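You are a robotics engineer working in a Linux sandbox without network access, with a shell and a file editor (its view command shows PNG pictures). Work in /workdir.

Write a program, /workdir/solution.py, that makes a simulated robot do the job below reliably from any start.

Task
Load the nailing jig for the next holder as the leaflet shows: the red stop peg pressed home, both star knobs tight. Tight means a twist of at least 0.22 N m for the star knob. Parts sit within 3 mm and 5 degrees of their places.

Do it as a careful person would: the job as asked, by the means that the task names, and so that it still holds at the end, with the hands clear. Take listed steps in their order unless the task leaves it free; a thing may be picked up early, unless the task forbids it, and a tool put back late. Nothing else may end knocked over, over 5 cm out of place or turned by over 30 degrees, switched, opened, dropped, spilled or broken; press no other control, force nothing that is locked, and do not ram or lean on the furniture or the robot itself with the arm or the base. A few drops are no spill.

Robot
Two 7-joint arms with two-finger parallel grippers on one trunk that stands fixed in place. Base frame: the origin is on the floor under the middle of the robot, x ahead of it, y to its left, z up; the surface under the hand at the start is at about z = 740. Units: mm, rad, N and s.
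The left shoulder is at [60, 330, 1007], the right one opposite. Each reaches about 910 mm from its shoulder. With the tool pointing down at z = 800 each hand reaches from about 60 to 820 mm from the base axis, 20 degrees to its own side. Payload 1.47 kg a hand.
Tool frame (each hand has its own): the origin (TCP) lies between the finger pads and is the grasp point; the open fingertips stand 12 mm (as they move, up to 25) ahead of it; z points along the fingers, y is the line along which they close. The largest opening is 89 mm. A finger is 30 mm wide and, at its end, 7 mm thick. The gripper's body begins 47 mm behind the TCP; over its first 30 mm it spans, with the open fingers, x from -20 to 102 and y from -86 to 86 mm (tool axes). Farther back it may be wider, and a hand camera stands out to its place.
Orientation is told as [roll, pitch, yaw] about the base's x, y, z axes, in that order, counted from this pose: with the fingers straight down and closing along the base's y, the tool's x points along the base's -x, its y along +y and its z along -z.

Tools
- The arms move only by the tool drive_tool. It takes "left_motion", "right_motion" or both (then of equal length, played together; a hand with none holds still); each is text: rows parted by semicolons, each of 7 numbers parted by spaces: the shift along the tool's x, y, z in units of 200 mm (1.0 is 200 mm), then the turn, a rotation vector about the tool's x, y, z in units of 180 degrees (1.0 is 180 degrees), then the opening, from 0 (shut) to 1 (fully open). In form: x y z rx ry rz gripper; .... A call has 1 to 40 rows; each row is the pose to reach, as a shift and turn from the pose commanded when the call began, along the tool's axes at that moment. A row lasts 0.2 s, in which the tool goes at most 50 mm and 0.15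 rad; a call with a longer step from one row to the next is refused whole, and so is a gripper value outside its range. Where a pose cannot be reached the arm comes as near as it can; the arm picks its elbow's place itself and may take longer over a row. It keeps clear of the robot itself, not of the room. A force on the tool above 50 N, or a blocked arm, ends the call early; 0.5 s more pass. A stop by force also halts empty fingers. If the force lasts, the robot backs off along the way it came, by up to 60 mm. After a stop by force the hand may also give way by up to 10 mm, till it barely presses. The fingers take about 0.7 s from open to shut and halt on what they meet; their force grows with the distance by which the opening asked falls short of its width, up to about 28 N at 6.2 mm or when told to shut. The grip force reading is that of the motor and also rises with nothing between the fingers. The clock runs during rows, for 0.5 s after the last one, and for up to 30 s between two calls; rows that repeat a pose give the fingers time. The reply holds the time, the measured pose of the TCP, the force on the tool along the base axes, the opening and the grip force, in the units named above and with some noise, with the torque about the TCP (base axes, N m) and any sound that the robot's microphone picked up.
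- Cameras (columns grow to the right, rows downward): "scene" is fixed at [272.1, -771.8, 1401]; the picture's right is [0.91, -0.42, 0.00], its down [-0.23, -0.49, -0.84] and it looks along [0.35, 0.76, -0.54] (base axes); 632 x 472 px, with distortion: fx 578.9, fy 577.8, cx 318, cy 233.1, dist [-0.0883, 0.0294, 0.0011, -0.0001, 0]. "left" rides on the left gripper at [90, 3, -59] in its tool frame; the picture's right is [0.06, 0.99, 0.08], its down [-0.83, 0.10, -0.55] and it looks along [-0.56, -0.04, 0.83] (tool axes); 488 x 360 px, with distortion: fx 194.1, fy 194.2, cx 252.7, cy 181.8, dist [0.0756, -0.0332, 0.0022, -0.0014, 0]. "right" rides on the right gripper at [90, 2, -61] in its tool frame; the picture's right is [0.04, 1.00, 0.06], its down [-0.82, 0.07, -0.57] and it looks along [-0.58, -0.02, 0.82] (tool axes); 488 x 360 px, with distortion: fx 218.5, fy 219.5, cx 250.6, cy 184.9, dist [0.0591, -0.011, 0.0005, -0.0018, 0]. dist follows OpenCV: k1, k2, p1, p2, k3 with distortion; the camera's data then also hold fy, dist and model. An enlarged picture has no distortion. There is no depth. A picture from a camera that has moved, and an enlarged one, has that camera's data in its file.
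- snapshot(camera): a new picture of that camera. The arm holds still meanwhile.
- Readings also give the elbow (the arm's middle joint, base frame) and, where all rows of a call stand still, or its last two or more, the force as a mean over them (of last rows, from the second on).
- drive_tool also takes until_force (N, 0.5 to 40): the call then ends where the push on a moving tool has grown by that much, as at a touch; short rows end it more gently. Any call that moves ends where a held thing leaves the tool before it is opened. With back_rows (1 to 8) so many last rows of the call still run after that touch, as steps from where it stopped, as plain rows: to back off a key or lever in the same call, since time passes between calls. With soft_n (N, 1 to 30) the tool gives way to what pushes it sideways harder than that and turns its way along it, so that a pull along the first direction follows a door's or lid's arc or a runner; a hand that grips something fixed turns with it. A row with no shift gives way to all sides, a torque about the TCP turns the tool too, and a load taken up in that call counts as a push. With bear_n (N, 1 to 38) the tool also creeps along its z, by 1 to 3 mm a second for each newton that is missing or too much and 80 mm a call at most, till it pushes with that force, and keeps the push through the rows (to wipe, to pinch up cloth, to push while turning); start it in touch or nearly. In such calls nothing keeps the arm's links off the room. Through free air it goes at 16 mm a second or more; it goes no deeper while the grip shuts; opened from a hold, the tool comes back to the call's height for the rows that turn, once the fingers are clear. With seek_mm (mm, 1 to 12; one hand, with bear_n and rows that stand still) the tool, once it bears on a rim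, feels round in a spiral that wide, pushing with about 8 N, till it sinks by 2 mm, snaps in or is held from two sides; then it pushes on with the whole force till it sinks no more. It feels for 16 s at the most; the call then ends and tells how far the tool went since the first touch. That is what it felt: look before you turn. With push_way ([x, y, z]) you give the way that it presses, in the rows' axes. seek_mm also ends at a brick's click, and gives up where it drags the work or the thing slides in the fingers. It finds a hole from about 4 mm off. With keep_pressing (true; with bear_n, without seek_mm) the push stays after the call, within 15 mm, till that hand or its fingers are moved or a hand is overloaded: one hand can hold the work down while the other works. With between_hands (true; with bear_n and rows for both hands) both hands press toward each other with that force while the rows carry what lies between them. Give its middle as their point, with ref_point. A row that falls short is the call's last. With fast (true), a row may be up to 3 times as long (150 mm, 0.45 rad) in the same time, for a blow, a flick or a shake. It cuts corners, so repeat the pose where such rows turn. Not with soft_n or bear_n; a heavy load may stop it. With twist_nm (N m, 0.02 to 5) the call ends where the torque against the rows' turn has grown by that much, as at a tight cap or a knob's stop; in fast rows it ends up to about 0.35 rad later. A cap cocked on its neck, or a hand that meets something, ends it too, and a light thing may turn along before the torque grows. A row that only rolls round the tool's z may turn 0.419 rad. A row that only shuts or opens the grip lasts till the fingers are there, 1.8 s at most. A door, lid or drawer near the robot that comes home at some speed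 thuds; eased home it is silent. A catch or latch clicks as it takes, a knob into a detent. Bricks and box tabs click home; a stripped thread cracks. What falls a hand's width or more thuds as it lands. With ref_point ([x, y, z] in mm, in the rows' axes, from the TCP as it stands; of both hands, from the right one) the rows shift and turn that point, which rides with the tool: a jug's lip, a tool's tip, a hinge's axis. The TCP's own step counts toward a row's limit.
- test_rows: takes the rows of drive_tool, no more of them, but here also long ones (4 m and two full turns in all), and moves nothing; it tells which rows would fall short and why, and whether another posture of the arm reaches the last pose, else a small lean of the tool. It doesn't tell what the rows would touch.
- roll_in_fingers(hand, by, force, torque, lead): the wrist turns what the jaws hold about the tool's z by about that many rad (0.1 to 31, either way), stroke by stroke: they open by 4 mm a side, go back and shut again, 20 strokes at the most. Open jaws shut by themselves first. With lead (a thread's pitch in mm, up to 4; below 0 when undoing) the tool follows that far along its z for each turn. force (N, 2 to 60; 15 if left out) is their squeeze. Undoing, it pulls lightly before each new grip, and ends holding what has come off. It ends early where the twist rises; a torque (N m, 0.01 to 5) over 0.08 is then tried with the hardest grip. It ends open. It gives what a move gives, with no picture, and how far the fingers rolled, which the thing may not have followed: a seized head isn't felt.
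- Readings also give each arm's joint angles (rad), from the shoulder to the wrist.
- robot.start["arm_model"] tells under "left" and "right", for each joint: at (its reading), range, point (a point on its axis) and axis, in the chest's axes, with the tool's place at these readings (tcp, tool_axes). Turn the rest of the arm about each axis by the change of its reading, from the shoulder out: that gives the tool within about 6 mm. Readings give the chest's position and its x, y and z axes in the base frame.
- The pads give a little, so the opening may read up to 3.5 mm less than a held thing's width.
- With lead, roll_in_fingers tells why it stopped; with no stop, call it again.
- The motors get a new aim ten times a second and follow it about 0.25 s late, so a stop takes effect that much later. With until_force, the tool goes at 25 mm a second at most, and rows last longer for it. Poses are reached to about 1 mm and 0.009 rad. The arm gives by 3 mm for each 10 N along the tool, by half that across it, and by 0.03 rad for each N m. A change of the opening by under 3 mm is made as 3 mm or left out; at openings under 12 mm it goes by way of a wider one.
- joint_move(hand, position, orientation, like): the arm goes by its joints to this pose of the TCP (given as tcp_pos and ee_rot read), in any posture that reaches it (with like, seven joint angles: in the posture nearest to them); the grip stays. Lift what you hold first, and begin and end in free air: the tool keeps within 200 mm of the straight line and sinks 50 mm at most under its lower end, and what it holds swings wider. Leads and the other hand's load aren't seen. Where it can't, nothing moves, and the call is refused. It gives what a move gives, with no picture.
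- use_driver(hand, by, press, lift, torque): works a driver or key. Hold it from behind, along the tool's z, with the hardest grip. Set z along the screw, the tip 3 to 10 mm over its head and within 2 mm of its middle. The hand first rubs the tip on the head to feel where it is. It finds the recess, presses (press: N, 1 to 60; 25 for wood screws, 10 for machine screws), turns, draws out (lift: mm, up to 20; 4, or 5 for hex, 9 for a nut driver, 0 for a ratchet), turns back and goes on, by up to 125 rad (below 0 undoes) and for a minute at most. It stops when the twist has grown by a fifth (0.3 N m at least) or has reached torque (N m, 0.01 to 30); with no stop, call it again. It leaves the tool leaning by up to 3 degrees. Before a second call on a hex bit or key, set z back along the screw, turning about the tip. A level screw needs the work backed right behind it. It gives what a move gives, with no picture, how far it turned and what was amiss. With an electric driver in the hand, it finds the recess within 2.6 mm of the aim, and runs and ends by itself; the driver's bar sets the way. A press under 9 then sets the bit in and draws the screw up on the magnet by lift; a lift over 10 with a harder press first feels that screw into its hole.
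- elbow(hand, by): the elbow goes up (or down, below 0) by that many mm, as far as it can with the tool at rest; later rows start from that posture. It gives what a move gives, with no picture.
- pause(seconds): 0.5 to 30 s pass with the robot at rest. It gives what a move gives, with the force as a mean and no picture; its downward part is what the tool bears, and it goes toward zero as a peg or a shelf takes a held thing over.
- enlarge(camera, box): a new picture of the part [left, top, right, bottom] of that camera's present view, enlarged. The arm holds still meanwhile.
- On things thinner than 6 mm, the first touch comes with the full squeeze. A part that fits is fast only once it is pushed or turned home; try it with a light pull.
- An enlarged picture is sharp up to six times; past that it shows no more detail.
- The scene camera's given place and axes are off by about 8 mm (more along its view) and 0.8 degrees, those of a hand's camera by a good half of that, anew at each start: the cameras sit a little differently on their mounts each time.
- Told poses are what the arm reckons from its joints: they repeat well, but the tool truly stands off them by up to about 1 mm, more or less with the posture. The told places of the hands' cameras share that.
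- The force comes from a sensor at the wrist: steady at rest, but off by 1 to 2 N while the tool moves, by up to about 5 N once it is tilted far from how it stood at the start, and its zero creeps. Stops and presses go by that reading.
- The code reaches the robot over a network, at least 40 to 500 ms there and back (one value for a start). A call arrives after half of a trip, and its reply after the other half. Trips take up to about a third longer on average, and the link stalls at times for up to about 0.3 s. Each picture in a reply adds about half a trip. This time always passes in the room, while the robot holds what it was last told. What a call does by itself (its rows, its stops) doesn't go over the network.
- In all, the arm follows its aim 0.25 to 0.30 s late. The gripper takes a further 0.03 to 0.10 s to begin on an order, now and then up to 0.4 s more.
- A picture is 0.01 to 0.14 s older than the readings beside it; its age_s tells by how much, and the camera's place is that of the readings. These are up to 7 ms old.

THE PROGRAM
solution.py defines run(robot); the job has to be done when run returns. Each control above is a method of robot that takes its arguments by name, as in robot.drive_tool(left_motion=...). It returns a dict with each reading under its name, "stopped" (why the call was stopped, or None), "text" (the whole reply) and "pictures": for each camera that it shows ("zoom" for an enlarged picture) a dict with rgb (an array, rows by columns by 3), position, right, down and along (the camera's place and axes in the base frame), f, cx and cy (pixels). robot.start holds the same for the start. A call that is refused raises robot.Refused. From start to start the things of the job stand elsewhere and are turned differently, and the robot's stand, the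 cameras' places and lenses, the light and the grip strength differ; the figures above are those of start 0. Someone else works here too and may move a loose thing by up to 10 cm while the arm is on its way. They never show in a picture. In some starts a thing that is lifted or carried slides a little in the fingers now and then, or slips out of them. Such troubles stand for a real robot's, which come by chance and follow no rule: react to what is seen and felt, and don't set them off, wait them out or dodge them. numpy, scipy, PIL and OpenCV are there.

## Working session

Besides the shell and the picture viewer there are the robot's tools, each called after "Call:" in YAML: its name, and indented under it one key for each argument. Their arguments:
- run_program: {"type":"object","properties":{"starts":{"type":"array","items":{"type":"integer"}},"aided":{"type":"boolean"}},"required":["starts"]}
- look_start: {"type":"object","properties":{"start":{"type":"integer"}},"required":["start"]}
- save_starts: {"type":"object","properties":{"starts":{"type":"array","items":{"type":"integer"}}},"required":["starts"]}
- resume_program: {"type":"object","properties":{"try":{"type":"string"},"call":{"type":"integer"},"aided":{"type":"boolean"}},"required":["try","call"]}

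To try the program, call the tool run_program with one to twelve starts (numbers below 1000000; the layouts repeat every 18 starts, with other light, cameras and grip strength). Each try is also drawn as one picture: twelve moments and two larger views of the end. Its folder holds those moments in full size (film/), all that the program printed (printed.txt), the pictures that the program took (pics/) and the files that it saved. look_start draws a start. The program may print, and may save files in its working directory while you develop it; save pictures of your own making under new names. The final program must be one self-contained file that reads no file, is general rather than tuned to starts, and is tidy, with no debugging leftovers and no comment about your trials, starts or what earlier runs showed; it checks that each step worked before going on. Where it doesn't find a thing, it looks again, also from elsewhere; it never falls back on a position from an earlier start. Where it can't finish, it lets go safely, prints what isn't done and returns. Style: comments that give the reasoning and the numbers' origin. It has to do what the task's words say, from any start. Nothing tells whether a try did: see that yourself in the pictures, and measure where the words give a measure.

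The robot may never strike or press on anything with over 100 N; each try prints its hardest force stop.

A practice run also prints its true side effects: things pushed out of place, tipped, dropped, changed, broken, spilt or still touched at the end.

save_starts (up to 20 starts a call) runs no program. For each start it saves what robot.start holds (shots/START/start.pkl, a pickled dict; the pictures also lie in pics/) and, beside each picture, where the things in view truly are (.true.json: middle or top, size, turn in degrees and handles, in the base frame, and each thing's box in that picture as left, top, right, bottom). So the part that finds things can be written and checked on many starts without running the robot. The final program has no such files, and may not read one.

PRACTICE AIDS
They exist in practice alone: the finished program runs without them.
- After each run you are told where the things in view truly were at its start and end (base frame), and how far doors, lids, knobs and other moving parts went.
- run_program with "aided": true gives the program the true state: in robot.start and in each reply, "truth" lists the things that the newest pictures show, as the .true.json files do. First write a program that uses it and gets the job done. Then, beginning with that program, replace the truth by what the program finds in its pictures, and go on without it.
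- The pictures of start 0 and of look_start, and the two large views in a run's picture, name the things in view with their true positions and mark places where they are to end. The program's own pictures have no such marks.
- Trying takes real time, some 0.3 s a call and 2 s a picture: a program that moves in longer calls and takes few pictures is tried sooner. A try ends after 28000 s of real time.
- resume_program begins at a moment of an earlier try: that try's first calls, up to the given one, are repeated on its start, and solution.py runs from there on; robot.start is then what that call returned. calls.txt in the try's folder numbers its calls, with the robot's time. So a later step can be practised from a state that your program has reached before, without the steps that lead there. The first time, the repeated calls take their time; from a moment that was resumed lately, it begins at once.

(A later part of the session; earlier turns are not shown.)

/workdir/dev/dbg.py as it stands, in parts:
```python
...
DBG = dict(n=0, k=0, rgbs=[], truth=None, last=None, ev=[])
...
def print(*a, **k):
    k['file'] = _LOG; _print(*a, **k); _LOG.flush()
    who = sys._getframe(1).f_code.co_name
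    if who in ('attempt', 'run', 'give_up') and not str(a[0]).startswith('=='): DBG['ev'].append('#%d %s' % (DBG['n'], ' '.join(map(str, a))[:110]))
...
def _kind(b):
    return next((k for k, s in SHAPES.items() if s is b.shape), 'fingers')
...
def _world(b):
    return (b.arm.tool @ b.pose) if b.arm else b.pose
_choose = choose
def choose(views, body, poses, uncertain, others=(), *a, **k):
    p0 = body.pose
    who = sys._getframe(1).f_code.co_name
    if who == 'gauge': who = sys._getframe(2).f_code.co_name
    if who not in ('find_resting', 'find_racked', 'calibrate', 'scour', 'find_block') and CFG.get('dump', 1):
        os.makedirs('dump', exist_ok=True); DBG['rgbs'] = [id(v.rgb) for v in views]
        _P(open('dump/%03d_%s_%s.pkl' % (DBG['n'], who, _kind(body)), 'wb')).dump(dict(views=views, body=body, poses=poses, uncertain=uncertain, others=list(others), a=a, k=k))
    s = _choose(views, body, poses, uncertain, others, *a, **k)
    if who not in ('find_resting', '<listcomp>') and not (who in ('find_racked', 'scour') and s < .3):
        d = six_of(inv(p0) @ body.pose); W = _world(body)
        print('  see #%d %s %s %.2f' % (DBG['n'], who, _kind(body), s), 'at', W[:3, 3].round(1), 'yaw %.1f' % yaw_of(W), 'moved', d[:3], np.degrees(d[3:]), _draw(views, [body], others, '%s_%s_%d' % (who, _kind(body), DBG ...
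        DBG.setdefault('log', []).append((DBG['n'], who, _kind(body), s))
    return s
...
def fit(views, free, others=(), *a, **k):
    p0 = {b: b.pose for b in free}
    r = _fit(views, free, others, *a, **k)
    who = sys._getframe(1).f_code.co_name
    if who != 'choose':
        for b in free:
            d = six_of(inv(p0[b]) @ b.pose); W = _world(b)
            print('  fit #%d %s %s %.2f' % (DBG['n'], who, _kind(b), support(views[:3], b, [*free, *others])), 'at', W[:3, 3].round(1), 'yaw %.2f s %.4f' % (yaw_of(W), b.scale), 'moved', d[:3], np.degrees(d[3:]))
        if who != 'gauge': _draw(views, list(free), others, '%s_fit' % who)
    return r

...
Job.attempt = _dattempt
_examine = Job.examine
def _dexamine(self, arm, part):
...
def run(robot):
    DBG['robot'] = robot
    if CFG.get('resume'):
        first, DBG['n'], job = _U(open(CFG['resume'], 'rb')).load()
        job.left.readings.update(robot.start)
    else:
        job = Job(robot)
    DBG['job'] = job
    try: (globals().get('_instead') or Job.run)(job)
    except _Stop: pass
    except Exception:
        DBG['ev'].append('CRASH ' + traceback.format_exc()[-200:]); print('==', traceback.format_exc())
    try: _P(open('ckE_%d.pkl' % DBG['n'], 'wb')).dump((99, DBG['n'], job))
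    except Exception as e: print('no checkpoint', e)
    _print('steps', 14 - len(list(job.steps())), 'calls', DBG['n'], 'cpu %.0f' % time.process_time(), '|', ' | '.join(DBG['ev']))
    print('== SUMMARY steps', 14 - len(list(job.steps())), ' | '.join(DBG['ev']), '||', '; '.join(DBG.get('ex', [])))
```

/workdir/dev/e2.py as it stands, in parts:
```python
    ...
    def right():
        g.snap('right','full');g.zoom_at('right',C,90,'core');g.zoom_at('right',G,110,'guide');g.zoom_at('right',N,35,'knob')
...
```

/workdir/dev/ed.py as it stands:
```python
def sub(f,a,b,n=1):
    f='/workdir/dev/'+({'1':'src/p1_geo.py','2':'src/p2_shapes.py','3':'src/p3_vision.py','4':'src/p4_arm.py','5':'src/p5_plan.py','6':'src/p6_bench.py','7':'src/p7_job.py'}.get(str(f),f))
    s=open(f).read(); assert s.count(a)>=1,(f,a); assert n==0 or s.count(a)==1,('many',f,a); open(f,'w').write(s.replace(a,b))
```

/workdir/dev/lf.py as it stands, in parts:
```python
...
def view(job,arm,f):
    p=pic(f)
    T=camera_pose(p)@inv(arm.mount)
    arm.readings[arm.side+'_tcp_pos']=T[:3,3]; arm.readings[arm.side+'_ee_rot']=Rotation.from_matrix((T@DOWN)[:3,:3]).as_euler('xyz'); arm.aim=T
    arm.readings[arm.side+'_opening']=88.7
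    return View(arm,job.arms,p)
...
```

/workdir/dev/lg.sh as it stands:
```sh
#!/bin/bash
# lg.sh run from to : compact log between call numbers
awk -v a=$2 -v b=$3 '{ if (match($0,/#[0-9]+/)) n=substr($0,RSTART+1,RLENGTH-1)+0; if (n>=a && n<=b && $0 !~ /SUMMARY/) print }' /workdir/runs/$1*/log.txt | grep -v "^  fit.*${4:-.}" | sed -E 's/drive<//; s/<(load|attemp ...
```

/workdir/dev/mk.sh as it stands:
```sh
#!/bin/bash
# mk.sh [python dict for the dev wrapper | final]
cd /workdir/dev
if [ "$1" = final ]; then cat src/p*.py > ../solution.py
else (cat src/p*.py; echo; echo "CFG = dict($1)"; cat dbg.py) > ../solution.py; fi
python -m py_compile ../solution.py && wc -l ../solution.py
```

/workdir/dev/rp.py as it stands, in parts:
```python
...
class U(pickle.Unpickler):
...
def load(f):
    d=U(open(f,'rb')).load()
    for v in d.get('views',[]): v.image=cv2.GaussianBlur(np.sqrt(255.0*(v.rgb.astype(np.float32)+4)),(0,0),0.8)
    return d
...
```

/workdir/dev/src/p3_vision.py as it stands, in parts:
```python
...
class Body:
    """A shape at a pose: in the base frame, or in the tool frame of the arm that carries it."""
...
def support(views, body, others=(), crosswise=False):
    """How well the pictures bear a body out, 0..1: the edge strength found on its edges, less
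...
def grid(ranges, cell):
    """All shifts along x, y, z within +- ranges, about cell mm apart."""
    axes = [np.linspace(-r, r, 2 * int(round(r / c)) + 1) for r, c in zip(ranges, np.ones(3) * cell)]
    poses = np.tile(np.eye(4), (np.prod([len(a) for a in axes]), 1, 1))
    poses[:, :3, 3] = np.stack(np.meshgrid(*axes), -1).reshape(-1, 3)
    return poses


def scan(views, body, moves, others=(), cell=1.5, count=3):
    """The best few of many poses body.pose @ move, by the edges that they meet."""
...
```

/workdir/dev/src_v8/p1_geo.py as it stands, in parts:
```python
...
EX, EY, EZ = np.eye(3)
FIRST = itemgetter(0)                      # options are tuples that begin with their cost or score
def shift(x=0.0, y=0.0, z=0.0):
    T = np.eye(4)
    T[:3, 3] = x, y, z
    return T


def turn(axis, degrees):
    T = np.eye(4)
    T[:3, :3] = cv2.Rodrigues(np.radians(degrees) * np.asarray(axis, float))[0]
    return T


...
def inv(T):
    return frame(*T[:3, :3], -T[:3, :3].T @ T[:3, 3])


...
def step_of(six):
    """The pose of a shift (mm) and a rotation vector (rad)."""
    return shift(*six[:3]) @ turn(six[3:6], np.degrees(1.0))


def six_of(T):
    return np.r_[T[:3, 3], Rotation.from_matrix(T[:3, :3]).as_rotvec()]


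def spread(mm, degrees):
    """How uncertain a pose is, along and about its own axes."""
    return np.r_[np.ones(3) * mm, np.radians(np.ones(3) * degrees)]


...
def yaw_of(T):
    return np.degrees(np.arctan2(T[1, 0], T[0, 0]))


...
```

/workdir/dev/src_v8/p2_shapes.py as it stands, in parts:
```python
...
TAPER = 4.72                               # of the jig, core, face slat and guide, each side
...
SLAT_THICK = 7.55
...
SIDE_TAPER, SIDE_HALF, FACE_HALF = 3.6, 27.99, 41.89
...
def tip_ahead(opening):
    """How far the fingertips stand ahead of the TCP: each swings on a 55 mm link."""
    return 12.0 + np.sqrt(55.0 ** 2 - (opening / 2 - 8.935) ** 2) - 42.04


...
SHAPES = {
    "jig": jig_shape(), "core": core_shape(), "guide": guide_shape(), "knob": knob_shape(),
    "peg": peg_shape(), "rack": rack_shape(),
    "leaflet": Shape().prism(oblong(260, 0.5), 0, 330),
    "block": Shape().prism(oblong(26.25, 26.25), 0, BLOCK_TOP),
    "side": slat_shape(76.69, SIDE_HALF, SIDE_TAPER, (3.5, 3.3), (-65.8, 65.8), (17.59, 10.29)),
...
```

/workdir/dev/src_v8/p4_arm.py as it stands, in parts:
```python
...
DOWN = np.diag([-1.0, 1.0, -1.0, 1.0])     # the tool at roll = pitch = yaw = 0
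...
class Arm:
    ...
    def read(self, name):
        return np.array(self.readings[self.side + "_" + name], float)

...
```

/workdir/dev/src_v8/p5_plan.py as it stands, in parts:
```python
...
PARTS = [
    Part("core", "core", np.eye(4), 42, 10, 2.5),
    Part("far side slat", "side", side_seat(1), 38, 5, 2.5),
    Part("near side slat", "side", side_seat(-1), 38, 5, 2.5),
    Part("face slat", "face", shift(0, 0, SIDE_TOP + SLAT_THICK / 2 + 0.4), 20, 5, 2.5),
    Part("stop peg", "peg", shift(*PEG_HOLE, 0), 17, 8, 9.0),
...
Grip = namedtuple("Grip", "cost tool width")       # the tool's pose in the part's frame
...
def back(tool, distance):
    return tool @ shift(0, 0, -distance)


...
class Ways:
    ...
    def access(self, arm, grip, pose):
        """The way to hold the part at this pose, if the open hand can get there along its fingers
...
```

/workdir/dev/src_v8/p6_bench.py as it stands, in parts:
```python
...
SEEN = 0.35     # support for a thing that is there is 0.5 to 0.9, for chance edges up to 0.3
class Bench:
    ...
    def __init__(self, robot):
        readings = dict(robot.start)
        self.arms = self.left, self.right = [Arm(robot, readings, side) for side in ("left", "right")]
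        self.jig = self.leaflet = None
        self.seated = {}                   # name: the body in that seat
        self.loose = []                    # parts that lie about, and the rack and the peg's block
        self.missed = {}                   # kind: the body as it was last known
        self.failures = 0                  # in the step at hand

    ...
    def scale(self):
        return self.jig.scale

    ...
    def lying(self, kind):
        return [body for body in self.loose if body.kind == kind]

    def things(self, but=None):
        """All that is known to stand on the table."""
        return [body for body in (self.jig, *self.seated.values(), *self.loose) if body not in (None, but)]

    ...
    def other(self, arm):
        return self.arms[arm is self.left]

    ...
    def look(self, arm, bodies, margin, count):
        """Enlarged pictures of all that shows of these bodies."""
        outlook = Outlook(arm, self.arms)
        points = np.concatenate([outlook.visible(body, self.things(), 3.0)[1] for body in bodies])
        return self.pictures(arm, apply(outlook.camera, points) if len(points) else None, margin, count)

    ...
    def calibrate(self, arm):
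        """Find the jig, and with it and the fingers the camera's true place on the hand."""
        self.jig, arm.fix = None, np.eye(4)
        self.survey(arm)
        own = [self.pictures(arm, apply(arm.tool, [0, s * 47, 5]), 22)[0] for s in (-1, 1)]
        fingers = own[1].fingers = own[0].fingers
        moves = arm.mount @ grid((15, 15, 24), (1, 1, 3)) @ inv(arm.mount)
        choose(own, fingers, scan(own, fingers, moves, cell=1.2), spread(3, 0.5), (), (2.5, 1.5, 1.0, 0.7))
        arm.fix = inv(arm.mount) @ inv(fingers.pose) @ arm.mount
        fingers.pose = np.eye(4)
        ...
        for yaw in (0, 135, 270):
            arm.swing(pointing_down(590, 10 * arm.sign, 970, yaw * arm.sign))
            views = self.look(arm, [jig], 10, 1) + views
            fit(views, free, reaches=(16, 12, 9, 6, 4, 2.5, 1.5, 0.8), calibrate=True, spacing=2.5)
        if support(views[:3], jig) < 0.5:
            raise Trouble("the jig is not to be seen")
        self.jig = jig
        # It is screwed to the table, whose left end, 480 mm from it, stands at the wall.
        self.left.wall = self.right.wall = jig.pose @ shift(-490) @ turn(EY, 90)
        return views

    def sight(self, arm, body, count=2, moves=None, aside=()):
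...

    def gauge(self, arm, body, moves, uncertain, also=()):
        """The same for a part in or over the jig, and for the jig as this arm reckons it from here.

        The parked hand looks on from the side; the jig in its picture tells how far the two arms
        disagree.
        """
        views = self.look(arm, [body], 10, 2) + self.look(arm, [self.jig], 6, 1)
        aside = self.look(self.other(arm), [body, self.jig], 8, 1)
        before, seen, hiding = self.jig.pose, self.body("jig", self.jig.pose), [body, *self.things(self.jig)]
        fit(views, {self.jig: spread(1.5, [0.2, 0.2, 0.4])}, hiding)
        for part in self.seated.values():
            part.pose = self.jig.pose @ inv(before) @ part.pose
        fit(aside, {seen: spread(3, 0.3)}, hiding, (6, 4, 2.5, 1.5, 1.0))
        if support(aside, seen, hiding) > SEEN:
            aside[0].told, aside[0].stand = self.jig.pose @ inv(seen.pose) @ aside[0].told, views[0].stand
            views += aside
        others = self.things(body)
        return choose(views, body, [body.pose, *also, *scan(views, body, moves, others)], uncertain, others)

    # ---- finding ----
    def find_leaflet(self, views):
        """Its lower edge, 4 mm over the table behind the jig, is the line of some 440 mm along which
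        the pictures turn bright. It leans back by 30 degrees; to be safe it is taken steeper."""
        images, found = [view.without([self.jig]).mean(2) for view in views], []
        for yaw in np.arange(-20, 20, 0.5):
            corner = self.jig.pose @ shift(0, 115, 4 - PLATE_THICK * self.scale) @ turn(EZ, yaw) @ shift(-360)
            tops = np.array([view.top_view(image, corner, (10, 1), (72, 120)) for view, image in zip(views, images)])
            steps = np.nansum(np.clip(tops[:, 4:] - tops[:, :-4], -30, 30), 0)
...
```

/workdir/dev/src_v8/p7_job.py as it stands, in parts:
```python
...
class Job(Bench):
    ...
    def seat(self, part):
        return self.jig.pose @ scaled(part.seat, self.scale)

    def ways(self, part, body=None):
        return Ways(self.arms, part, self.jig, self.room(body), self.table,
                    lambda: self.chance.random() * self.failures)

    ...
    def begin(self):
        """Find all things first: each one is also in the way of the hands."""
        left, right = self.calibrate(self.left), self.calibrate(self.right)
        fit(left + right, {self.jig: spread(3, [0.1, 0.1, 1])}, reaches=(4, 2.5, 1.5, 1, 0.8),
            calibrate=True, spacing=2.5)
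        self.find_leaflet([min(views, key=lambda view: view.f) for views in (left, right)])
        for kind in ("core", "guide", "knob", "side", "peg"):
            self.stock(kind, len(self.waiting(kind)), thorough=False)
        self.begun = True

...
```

```bash
cd /workdir/dev; pkill -f tj.py; cat > e.py <<'EOF'
from ed import sub
s=open('src/p6_bench.py').read()
a=s.index('    def gauge('); b=s.index('    # ---- finding ----')
s=s[:a]+'''    def reckon(self, pose):
        """Take the jig, with all that is seated in it, to stand at this pose."""
        for body in (*self.seated.values(), self.jig):
            body.pose = pose @ inv(self.jig.pose) @ body.pose

    def gauge(self, arm, body, moves, uncertain, also=()):
        """The same for a part in or over the jig, and for the jig, which each arm in each posture
        reckons to be up to 3 mm elsewhere.

        A load may hide most of the jig from its own hand. So the parked hand looks on from the side:
        wherever its camera truly is, it sees how the two stand to each other.
        """
        own = self.look(arm, [body], 10, 2) + self.look(arm, [self.jig], 6, 1)
        aside, = self.look(self.other(arm), [body, self.jig], 8, 1)
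        jig, hiding, others = self.body("jig", self.anchor), [body, *self.things(self.jig)], self.things(body)
        jig.play = spread(1.5, [0.2, 0.2, 0.4])
        places = [self.anchor, *scan(own, jig, grid((4.5, 4.5, 3), 0.75), hiding, 1.0)]
        plain = choose([aside], jig, places[:1], spread(3, 0.3), hiding, (6, 4, 2.5, 1.5, 1.0)) > SEEN + 0.1
        views, eye = own + [aside] if plain else own, inv(jig.pose) @ aside.told
        choose(own, jig, places, jig.play, hiding)
        self.reckon(jig.pose)
        aside.told, aside.play = jig.pose @ eye, spread(0.1, 0.01)
        choose(views, body, [body.pose, *also, *scan(views, body, moves, others)], uncertain, others)
        # Now both together, from each place where the hand's own camera might see the jig.
        pose, aside.play, results = body.pose, spread(3, 0.3), []
        for place in places:
            body.pose, jig.pose, aside.told, aside.slack = pose, place, place @ eye, np.eye(4)
            fit(views, {body: uncertain, jig: jig.play}, hiding)
            score = support(views, body, [jig, *hiding])
            results.append((score + support(own, jig, hiding), score, body.pose, jig.pose))
        _, score, pose, place = max(results, key=FIRST)
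        self.reckon(place)
        body.pose = pose
        return score

'''+s[b:]
open('src/p6_bench.py','w').write(s)
sub(6,'''        self.jig = self.leaflet = None
''','''        self.jig = self.leaflet = None
        self.anchor = None                 # the jig's pose as it was measured while empty
''')
sub(6,'''        self.left.wall = self.right.wall = jig.pose @ shift(-490) @ turn(EY, 90)
        return views
''','''        self.left.wall = self.right.wall = jig.pose @ shift(-490) @ turn(EY, 90)
        return jig, min(views, key=lambda view: view.f)
''')
sub(6,'''        """Find the jig, and with it and the fingers the camera's true place on the hand."""''','''        """Find the jig, and with it and the fingers the camera's true place on the hand; gives the
        jig as this arm reckons it, and the widest view of it."""''')
sub(7,'''        left, right = self.calibrate(self.left), self.calibrate(self.right)
        fit(left + right, {self.jig: spread(3, [0.1, 0.1, 1])}, reaches=(4, 2.5, 1.5, 1, 0.8),
            calibrate=True, spacing=2.5)
        self.find_leaflet([min(views, key=lambda view: view.f) for views in (left, right)])
''','''        (left, right), views = zip(*map(self.calibrate, self.arms))
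        # The two arms differ by up to 3 mm, and by up to 1 % in the scale.
        self.anchor = left.pose @ step_of(six_of(inv(left.pose) @ right.pose) / 2)
        self.jig = Body(SHAPES["jig"], self.anchor, (left.scale + right.scale) / 2)
        self.find_leaflet(views)
''')
sub('dbg.py','''_examine = Job.examine''','''_gauge = Job.gauge
def _dgauge(self, arm, body, *a):
    DBG['who'] = sys._getframe(1).f_code.co_name
    s = _gauge(self, arm, body, *a); d = six_of(inv(self.anchor) @ self.jig.pose)
    print('  GAUGE #%d %s %s %s %.2f jig' % (DBG['n'], DBG['who'], _kind(body), arm.side[0], s), d[:3], np.degrees(d[3:]), 'body', _world(body)[:3, 3].round(1))
    return s
Job.gauge = _dgauge
_examine = Job.examine''')
sub('dbg.py','''    if who == 'gauge': who = sys._getframe(2).f_code.co_name
''','''    if who == 'gauge':
        who = DBG['who']
        if body.kind == 'jig':
            s = _choose(views, body, poses, uncertain, others, *a, **k)
            print('  fit #%d gauge jig %.2f' % (DBG['n'], s), 'at', body.pose[:3, 3].round(1), 'yaw %.2f' % yaw_of(body.pose))
            return s
''')
sub('dbg.py',"    if who != 'choose':","    if who not in ('choose', 'gauge'):")
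sub('dbg.py',"        job.left.readings.update(robot.start)\n","        job.left.readings.update(robot.start); job.__dict__.setdefault('anchor', job.jig and job.jig.pose)\n")
EOF
python e.py
cat > t.py <<'EOF'
from rp import *
f=sorted(glob.glob('/workdir/runs/037_start71/ck4_*'))
print(f)
job=U(open(f[2],'rb')).load()[2]
job.reckon(U(open(glob.glob('/workdir/runs/037_start71/ck1_*')[0],'rb')).load()[2].jig.pose)
b=job.lying('face')[0]
for d in ((0,0,0),(3,0,0),(-3,0,0),(0,-1,0)):
    b.pose=job.seat(PARTS[3])@shift(*d)
    w=job.ways(PARTS[3],b)
    for x in (45,55,60,64,66,68,70,72):
        s=job.scale; width=2*(FACE_HALF*s-np.tan(np.radians(TAPER))*(x-14.6))
        ok=[bool(w.access(arm,Grip(0,back(shift(x,0,-SLAT_THICK*s/2-be)@turn(EZ,side)@DOWN,tip_ahead(width)),width),b.pose)) for arm in job.arms for side in (0,180) for be in (2,-1.5,-3)]
        print(d,x,np.array(ok,int))
EOF
python t.py
```

```text
['/workdir/runs/037_start71/ck4_159.pkl', '/workdir/runs/037_start71/ck4_252.pkl', '/workdir/runs/037_start71/ck4_501.pkl', '/workdir/runs/037_start71/ck4_503.pkl', '/workdir/runs/037_start71/ck4_526.pkl', '/workdir/runs/037_start71/ck4_547.pkl', '/workdir/runs/037_start71/ck4_568.pkl']
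(0, 0, 0) 45 [0 0 0 0 0 0 0 0 0 0 0 0]
(0, 0, 0) 55 [0 0 0 0 0 0 0 0 0 0 0 0]
(0, 0, 0) 60 [0 0 0 0 0 0 0 0 0 0 0 0]
(0, 0, 0) 64 [0 0 0 0 0 0 0 0 0 0 0 0]
(0, 0, 0) 66 [0 0 0 0 0 0 0 0 0 0 0 0]
(0, 0, 0) 68 [0 0 0 0 0 0 0 1 1 0 1 1]
(0, 0, 0) 70 [0 0 0 0 0 0 0 1 1 0 1 1]
(0, 0, 0) 72 [0 0 0 0 0 0 0 1 1 0 1 1]
(3, 0, 0) 45 [0 0 0 0 0 0 0 0 0 0 0 0]
(3, 0, 0) 55 [0 0 0 0 0 0 0 0 0 0 0 0]
(3, 0, 0) 60 [0 0 0 0 0 0 0 0 0 0 0 0]
(3, 0, 0) 64 [0 0 0 0 0 0 0 1 1 0 1 1]
(3, 0, 0) 66 [0 0 0 0 0 0 0 1 1 0 1 1]
(3, 0, 0) 68 [0 0 0 0 0 0 0 1 1 0 1 1]
(3, 0, 0) 70 [0 0 0 0 0 0 0 1 1 0 1 1]
(3, 0, 0) 72 [0 0 0 0 0 0 0 1 1 0 1 1]
(-3, 0, 0) 45 [0 0 0 0 0 0 0 0 0 0 0 0]
(-3, 0, 0) 55 [0 0 0 0 0 0 0 0 0 0 0 0]
(-3, 0, 0) 60 [0 0 0 0 0 0 0 0 0 0 0 0]
(-3, 0, 0) 64 [0 0 0 0 0 0 0 0 0 0 0 0]
(-3, 0, 0) 66 [0 0 0 0 0 0 0 0 0 0 0 0]
(-3, 0, 0) 68 [0 0 0 0 0 0 0 0 0 0 0 0]
(-3, 0, 0) 70 [0 0 0 0 0 0 0 1 1 0 1 1]
(-3, 0, 0) 72 [0 0 0 0 0 0 0 1 1 0 1 1]
(0, -1, 0) 45 [0 0 0 0 0 0 0 0 0 0 0 0]
(0, -1, 0) 55 [0 0 0 0 0 0 0 0 0 0 0 0]
(0, -1, 0) 60 [0 0 0 0 0 0 0 0 0 0 0 0]
(0, -1, 0) 64 [0 0 0 0 0 0 0 0 0 0 0 0]
(0, -1, 0) 66 [0 0 0 0 0 0 0 0 0 0 0 0]
(0, -1, 0) 68 [0 0 0 0 0 0 0 1 1 0 1 1]
(0, -1, 0) 70 [0 0 0 0 0 0 0 1 1 0 1 1]
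(0, -1, 0) 72 [0 0 0 0 0 0 0 1 1 0 1 1]
```

```bash
cd /workdir/dev; cat > e.py <<'EOF'
from ed import sub
sub(5,"for x in (0, 10, 14, 18, 22, -45, 45, 64):","for x in (0, 10, 14, 18, 22, -45, 45, 62, 70):")
EOF
python e.py; ./mk.sh ""
```

```text
2206 ../solution.py
```

Call:
run_program:
  starts: [71,63,57]

```text
start 71: the program ran to its end; ended at 1814 s after 828 calls; force stops 0; side effects: none; picture: runs/038_start71/film.png
truly, at the start (base frame, mm): side slat middle [748.0, 257.0, 771.0], turned 75.0 degrees; side slat middle [704.0, 268.0, 771.0], turned 75.0 degrees; tapered core middle [563.0, -223.0, 769.0], turned -87.0 degrees; face slat middle [661.0, 279.0, 789.0], turned -105.0 degrees; nail guide middle [730.0, -235.0, 754.0], turned -67.0 degrees; stop peg middle [531.0, 65.0, 797.0], turned -44.0 degrees; star knob middle [507.0, 8.0, 748.0], turned -118.0 degrees; star knob middle [492.0, -73.0, 748.0], turned -142.0 degrees; peg block middle [531.0, 65.0, 751.0], turned -96.0 degrees
truly, at the end (base frame, mm): side slat middle [710.0, 3.0, 798.0], turned -95.0 degrees; side slat middle [635.0, 3.0, 798.0], turned -85.0 degrees; tapered core middle [672.0, 3.0, 787.0], turned -90.0 degrees; face slat middle [673.0, 4.0, 835.0], turned -90.0 degrees; nail guide middle [672.0, 4.0, 853.0], turned -90.0 degrees; stop peg middle [610.0, 3.0, 793.0], turned 13.0 degrees; star knob middle [672.0, 75.0, 853.0], turned 87.0 degrees; star knob middle [706.0, -101.0, 766.0], turned -168.0 degrees; peg block middle [531.0, 65.0, 751.0], turned -96.0 degrees; slat stand middle [705.0, 269.0, 752.0], turned -105.0 degrees
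steps 10 calls 828 cpu 722 | #386 Could not seat the right knob: -8.31002 is not a number from -7.5 to 7.5. | #393 Could not seat the right knob: as it was held it could not be seated. | #423 Could not seat the right knob: as it was held it could not be seated. | #516 Could not seat the right knob: the hand met something. | #593 Could not seat the right knob: the hand met something. | #674 Could not seat the right knob: the fingers met something. | #751 Could not seat the right knob: the hand met something. | #825 Could not seat the right knob: the hand met something. | #828 Not done: seat the right knob; tighten the right knob; try the left knob again; try the right knob again.

start 63: the program ran to its end; ended at 774 s after 421 calls; force stops 0; side effects: none; picture: runs/038_start63/film.png
truly, at the start (base frame, mm): side slat middle [653.0, 180.0, 776.0], turned -112.0 degrees; side slat middle [696.0, 161.0, 776.0], turned 68.0 degrees; tapered core middle [508.0, -288.0, 774.0], turned -95.0 degrees; face slat middle [611.0, 198.0, 795.0], turned 68.0 degrees; nail guide middle [657.0, -292.0, 758.0], turned -90.0 degrees; stop peg middle [511.0, 14.0, 803.0], turned 178.0 degrees; star knob middle [453.0, -52.0, 753.0], turned -105.0 degrees; star knob middle [422.0, -152.0, 753.0], turned -77.0 degrees; peg block middle [511.0, 14.0, 755.0], turned -107.0 degrees
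truly, at the end (base frame, mm): side slat middle [686.0, -64.0, 804.0], turned -101.0 degrees; side slat middle [609.0, -56.0, 804.0], turned -91.0 degrees; tapered core middle [647.0, -60.0, 792.0], turned -96.0 degrees; face slat middle [648.0, -61.0, 842.0], turned -96.0 degrees; nail guide middle [647.0, -60.0, 860.0], turned -96.0 degrees; stop peg middle [584.0, -54.0, 798.0], turned 170.0 degrees; star knob middle [453.0, -52.0, 753.0], turned -104.0 degrees; star knob middle [655.0, 13.0, 861.0], turned 24.0 degrees; peg block middle [511.0, 14.0, 755.0], turned -107.0 degrees; slat stand middle [653.0, 180.0, 756.0], turned -112.0 degrees
    raise LinAlgError("Singular matrix")
numpy.linalg.LinAlgError: Singular matrix

start 57: the program ran to its end; ended at 1423 s after 620 calls; force stops 0; side effects: none; picture: runs/038_start57/film.png
truly, at the start (base frame, mm): side slat middle [676.0, 308.0, 765.0], turned 84.0 degrees; side slat middle [590.0, 319.0, 765.0], turned -96.0 degrees; tapered core middle [480.0, -187.0, 763.0], turned -73.0 degrees; face slat middle [633.0, 314.0, 783.0], turned 84.0 degrees; nail guide middle [719.0, -225.0, 749.0], turned -78.0 degrees; stop peg middle [533.0, 88.0, 790.0], turned -179.0 degrees; star knob middle [440.0, -23.0, 743.0], turned -46.0 degrees; star knob middle [597.0, -178.0, 743.0], turned -61.0 degrees; peg block middle [533.0, 88.0, 746.0], turned -55.0 degrees; slat stand middle [633.0, 314.0, 747.0], turned -96.0 degrees
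truly, at the end (base frame, mm): side slat middle [693.0, 27.0, 792.0], turned -94.0 degrees; side slat middle [621.0, 26.0, 792.0], turned -84.0 degrees; tapered core middle [657.0, 26.0, 780.0], turned -89.0 degrees; face slat middle [657.0, 27.0, 827.0], turned -89.0 degrees; nail guide middle [656.0, 26.0, 844.0], turned -89.0 degrees; stop peg middle [597.0, 24.0, 786.0], turned -119.0 degrees; star knob middle [655.0, 95.0, 844.0], turned -45.0 degrees; star knob middle [681.0, -114.0, 743.0], turned 103.0 degrees; peg block middle [533.0, 88.0, 746.0], turned -55.0 degrees; slat stand middle [632.0, 314.0, 747.0], turned -96.0 degrees
steps 10 calls 620 cpu 513 | #378 Could not seat the right knob: -7.88121 is not a number from -7.5 to 7.5. | #385 Could not seat the right knob: as it was held it could not be seated. | #425 Could not seat the right knob: as it was held it could not be seated. | #472 Could not seat the right knob: as it was held it could not be seated. | #520 Could not seat the right knob: no hand can get at it as it lies. | #553 Could not seat the right knob: no hand can get at it as it lies. | #601 Could not seat the right knob: the fingers met something. | #616 Could not seat the right knob: the fingers met something. | #620 Not done: seat the right knob; tighten the right knob; try the left knob again; try the right knob again.
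```

```bash
cd /workdir/dev; cat > e.py <<'EOF'
from ed import sub
sub(6,'''        for body in (*self.seated.values(), self.jig):
            body.pose = pose @ inv(self.jig.pose) @ body.pose
''','''        for body in self.seated.values():
            body.pose = pose @ inv(self.jig.pose) @ body.pose
        self.jig.pose = pose
''')
sub(7,'''        except (Trouble, self.left.robot.Refused) as trouble:
''','''        except (Trouble, self.left.robot.Refused, ValueError) as trouble:     # the last: a fit broke down
''')
EOF
python e.py; ./mk.sh ""; grep -E "GAUGE|EXAMINE" ../runs/038_start71/log.txt | head -40; W=170 ./lg.sh 038_start63 52 80 | grep -v "^ fit"
```

```text
2207 ../solution.py
  GAUGE #69 measure core r 0.72 jig [-0.95 -0.25 -0.73] [-0.04  0.04  0.14] body [671.8   2.5 874.8]
  GAUGE #74 measure core r 0.66 jig [-0.57 -0.29 -0.65] [-0.1   0.08  0.15] body [671.9   2.9 798.8]
  GAUGE #82 examine core r 0.65 jig [-0.71 -0.43 -0.38] [0.01 0.04 0.16] body [672.3   2.9 757.7]
  EXAMINE #82 core (array([0.16, 0.52, 0.08]), '0.2')
  GAUGE #110 measure side l 0.65 jig [ 0.02  0.19 -0.03] [ 0.01  0.01 -0.16] body [698.1   8.9 912.8]
  GAUGE #116 measure side l 0.59 jig [ 0.26  0.26 -0.06] [ 0.03  0.04 -0.15] body [709.2   2.5 841. ]
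  GAUGE #124 examine side l 0.65 jig [ 0.19  0.14 -0.08] [-0.01  0.05 -0.15] body [709.9   1.  803.9]
  EXAMINE #124 far side slat (array([ 1.08,  0.82, -0.04]), '0.5')
  GAUGE #145 measure side l 0.64 jig [0.45 0.16 0.25] [ 0.01  0.03 -0.13] body [634.6   4.7 907.4]
  GAUGE #150 measure side l 0.62 jig [0.53 0.25 0.37] [ 0.02  0.04 -0.12] body [634.5   2.1 840.8]
  GAUGE #158 examine side l 0.77 jig [0.71 0.06 0.25] [-0.    0.02 -0.1 ] body [634.7   1.2 804. ]
  EXAMINE #158 near side slat (array([ 0.64,  0.66, -0.05]), '0.3')
  GAUGE #200 measure face r 0.57 jig [-0.94 -0.41 -1.1 ] [-0.03  0.03  0.1 ] body [671.9   1.1 911.9]
  GAUGE #205 measure face r 0.62 jig [-0.7  -0.74 -1.12] [-0.08  0.07  0.08] body [672.1   1.7 852.7]
  GAUGE #213 examine face r 0.59 jig [-0.72 -0.49 -0.78] [-0.08  0.06  0.11] body [671.8   4.3 834.3]
  EXAMINE #213 face slat (array([-1.33,  0.07,  0.25]), '0.6')
  GAUGE #231 measure peg l 0.69 jig [0.71 0.05 0.05] [-0.16 -0.06 -0.11] body [610.1   4.3 887.2]
  GAUGE #236 measure peg l 0.62 jig [0.91 0.68 0.04] [-0.03 -0.04 -0.14] body [610.    1.8 774.7]
  GAUGE #244 examine peg l 0.62 jig [0.92 0.33 0.13] [-0.05 -0.03 -0.11] body [610.5   1.8 763.5]
  EXAMINE #244 stop peg (array([-0.13,  0.22,  5.39]), '0.9')
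  GAUGE #265 examine peg l 0.63 jig [0.48 0.31 0.01] [-0.    0.   -0.09] body [610.6   2.1 757.9]
  EXAMINE #265 stop peg (array([-0.05,  0.38, -0.11]), '0.1')
  GAUGE #283 measure guide r 0.75 jig [-0.97 -0.29  0.05] [-0.09 -0.05  0.2 ] body [672.4   2.1 868.9]
  GAUGE #288 measure guide r 0.73 jig [-0.96 -0.52 -0.76] [-0.08 -0.04  0.21] body [671.8   2.9 857. ]
  GAUGE #296 examine guide r 0.77 jig [-0.81 -0.35 -0.7 ] [-0.15 -0.03  0.11] body [671.2   4.  839. ]
  EXAMINE #296 nail guide (array([-0.77, -0.78,  0.31]), '0.1')
  GAUGE #313 measure knob l 0.74 jig [ 0.12 -0.08 -0.52] [-0.11  0.13 -0.11] body [672.9  74.4 874. ]
  GAUGE #318 measure knob l 0.78 jig [ 0.08 -0.02 -0.38] [-0.07  0.05 -0.11] body [671.6  74.3 858.4]
  GAUGE #338 examine knob l 0.79 jig [0.22 0.24 0.01] [-0.14  0.01 -0.04] body [672.4  74.  845.7]
  EXAMINE #338 left knob (array([-0.42, -0.3 ,  0.14]), '1.0')
  GAUGE #355 measure knob r 0.77 jig [-0.58 -0.19 -0.58] [-0.07 -0.    0.07] body [672.1 -68.2 874.7]
  GAUGE #361 measure knob r 0.72 jig [-0.72 -0.38 -0.28] [-0.06 -0.02  0.11] body [672.1 -61.7 854.9]
  GAUGE #369 measure knob r 0.77 jig [-0.56 -0.02 -0.51] [-0.03  0.04  0.07] body [672.  -48.6 849.1]
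  GAUGE #377 measure knob r 0.78 jig [-1.   -0.21  0.15] [-0.02 -0.01  0.14] body [672.2 -48.1 854.6]
  GAUGE #385 measure knob r 0.71 jig [-0.74 -0.33 -0.42] [-0.09 -0.04  0.09] body [673.3 -47.7 859.7]
 #52 t82 l swing<travel<park<pick [449.6 250. 1070.4] yaw -45.1 tilt 27.9 F [0.4 0.1 0.2] op 88.8 
 #53 t87 r swing<travel<pick<fetch [507. -286.7 890.1] yaw -94.4 tilt 0.2 F [-0.1 -0.1 0.] op 88.8 
 #54 t88 r open_to<pick<fetch [506.8 -286.8 890.] yaw -94.4 tilt 0.2 F [-0.1 -0.2 0.] op 45.9 
 see #56 sight core 0.73 at [507.3 -286.5 742.5] yaw -94.4 moved [-0.3 1.03 -0.1] [0.54 0.2 -0.08] 
 #57 t91 r go<take<pick [506.3 -287.2 846.9] yaw -94.4 tilt 0.3 F [-0.4 -0.2 -0.1] op 45.9 uf5 
 see #59 sight core 0.20 at [505.2 -288.6 740.8] yaw -91.2 moved [2.2 -1.89 -1.7] [-0.31 0.01 3.22] 
Could not seat the core: it is no longer where it was.
 #60 t94 l recover<run [449.6 249.9 1070.4] yaw -45.1 tilt 27.9 F [0.2 0. 0.1] op 88.8 {'seconds': 1.5} 
 #61 t97 r go<recover [506.7 -287.6 897.4] yaw -94.4 tilt 0.4 F [0. -0.2 -0.2] op 45.9 uf10 
== step 1 seat the core call #61 cpu 15
 #62 t98 r go<travel<visit [506.4 -287.5 901.] yaw -94.4 tilt 0.3 F [-0.2 -0.2 -0.4] op 45.9 
 #63 t99 r swing<travel<visit<survey [540.1 -119.8 1059.9] yaw -19.9 tilt 0.2 F [0. 0. -0.1] op 45.9 
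 see #65 sight core 0.11 at [453.2 -339.5 742.6] yaw -92.9 moved [-0.9 0.13 -0.09] [0.01 0.06 -0.43] 
 see #66 sight core 0.25 at [474. -341. 742.6] yaw 84.7 moved [0.56 0.02 -0.18] [-0.12 -0.16 -2.46] 
 see #67 sight core 0.66 at [473.2 -340.9 742.6] yaw -95.6 moved [0.09 1.04 -0.25] [-0.35 0.26 0.51] 
 WAY straight ('right', 'cost 1.2', 'w 22.0 op 46.0', 'tips', array([0. , 0. , 44.6]), 'tilt 1 yaw -96') cpu 0.1
 #68 t103 r swing<travel<pick<fetch [474.1 -341.6 901.3] yaw -95.9 tilt 0.4 F [0.3 -0.4 0.5] op 45.9 
 #69 t104 r open_to<pick<fetch [474.2 -341.5 901.] yaw -95.7 tilt 0.5 F [-0.1 -0.1 -0.1] op 45.9 
 see #71 sight core 0.70 at [473.6 -340. 742.4] yaw -95.6 moved [-0.92 0.36 -0.2] [0.57 0.12 -0.02] 
 #72 t107 r go<take<pick [473.3 -341. 846.6] yaw -95.7 tilt 0.3 F [0.1 0. -0.1] op 45.9 uf5 
 see #74 sight core 0.84 at [473.6 -340.3 742.6] yaw -95.6 moved [0.23 -0.07 0.24] [0.23 -0.02 0.04] 
 #75 t109 r go<take<pick [472.8 -340.6 842.6] yaw -95.7 tilt 0.3 F [0.1 -0.1 -0.1] op 45.9 uf5 
 #76 t112 r feel<take<pick [473.4 -340.4 812.2] yaw -95.7 tilt 0.6 F [0.1 -0.2 -0.1] op 45.9 uf5 
 #77 t114 r open_to<take<pick [473.2 -340.4 812.2] yaw -95.7 tilt 0.5 F [-0.7 -0.1 1.] op 22.4 
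 #78 t116 r go<pick<fetch [473.3 -340.4 852.] yaw -95.7 tilt 0.5 F [0. -0.2 -2.8] op 22.4 uf35 
 WAY placing ('right', 'cost 1.2', 'w 22.0 op 46.0', 'tips', array([0. , 0. , 44.6]), 'tilt 0 yaw -96') cpu 0.1
 #79 t118 r go<travel<visit [473.1 -340.7 947.9] yaw -95.7 tilt 0.5 F [0.2 -0.2 -2.8] op 22.4 
 #80 t121 r swing<travel<visit<lower [647.6 -61.3 947.6] yaw -95.9 tilt 0.2 F [-0.3 -0.2 -2.6] op 22.4 
 raise LinAlgError("Singular matrix")
numpy.linalg.LinAlgError: Singular matrix
 || core 0.63/0.5/0.3; far si 0.66/0.8/0.3; near s 0.64/1.1/0.4; face s 0.61/0.6/0.9; stop p 0.67/5.6/0.2; stop p 0.67/0.4/0.3; nail g 0.78/0.8/0.2; left k 0.76/1.4/1.0
```

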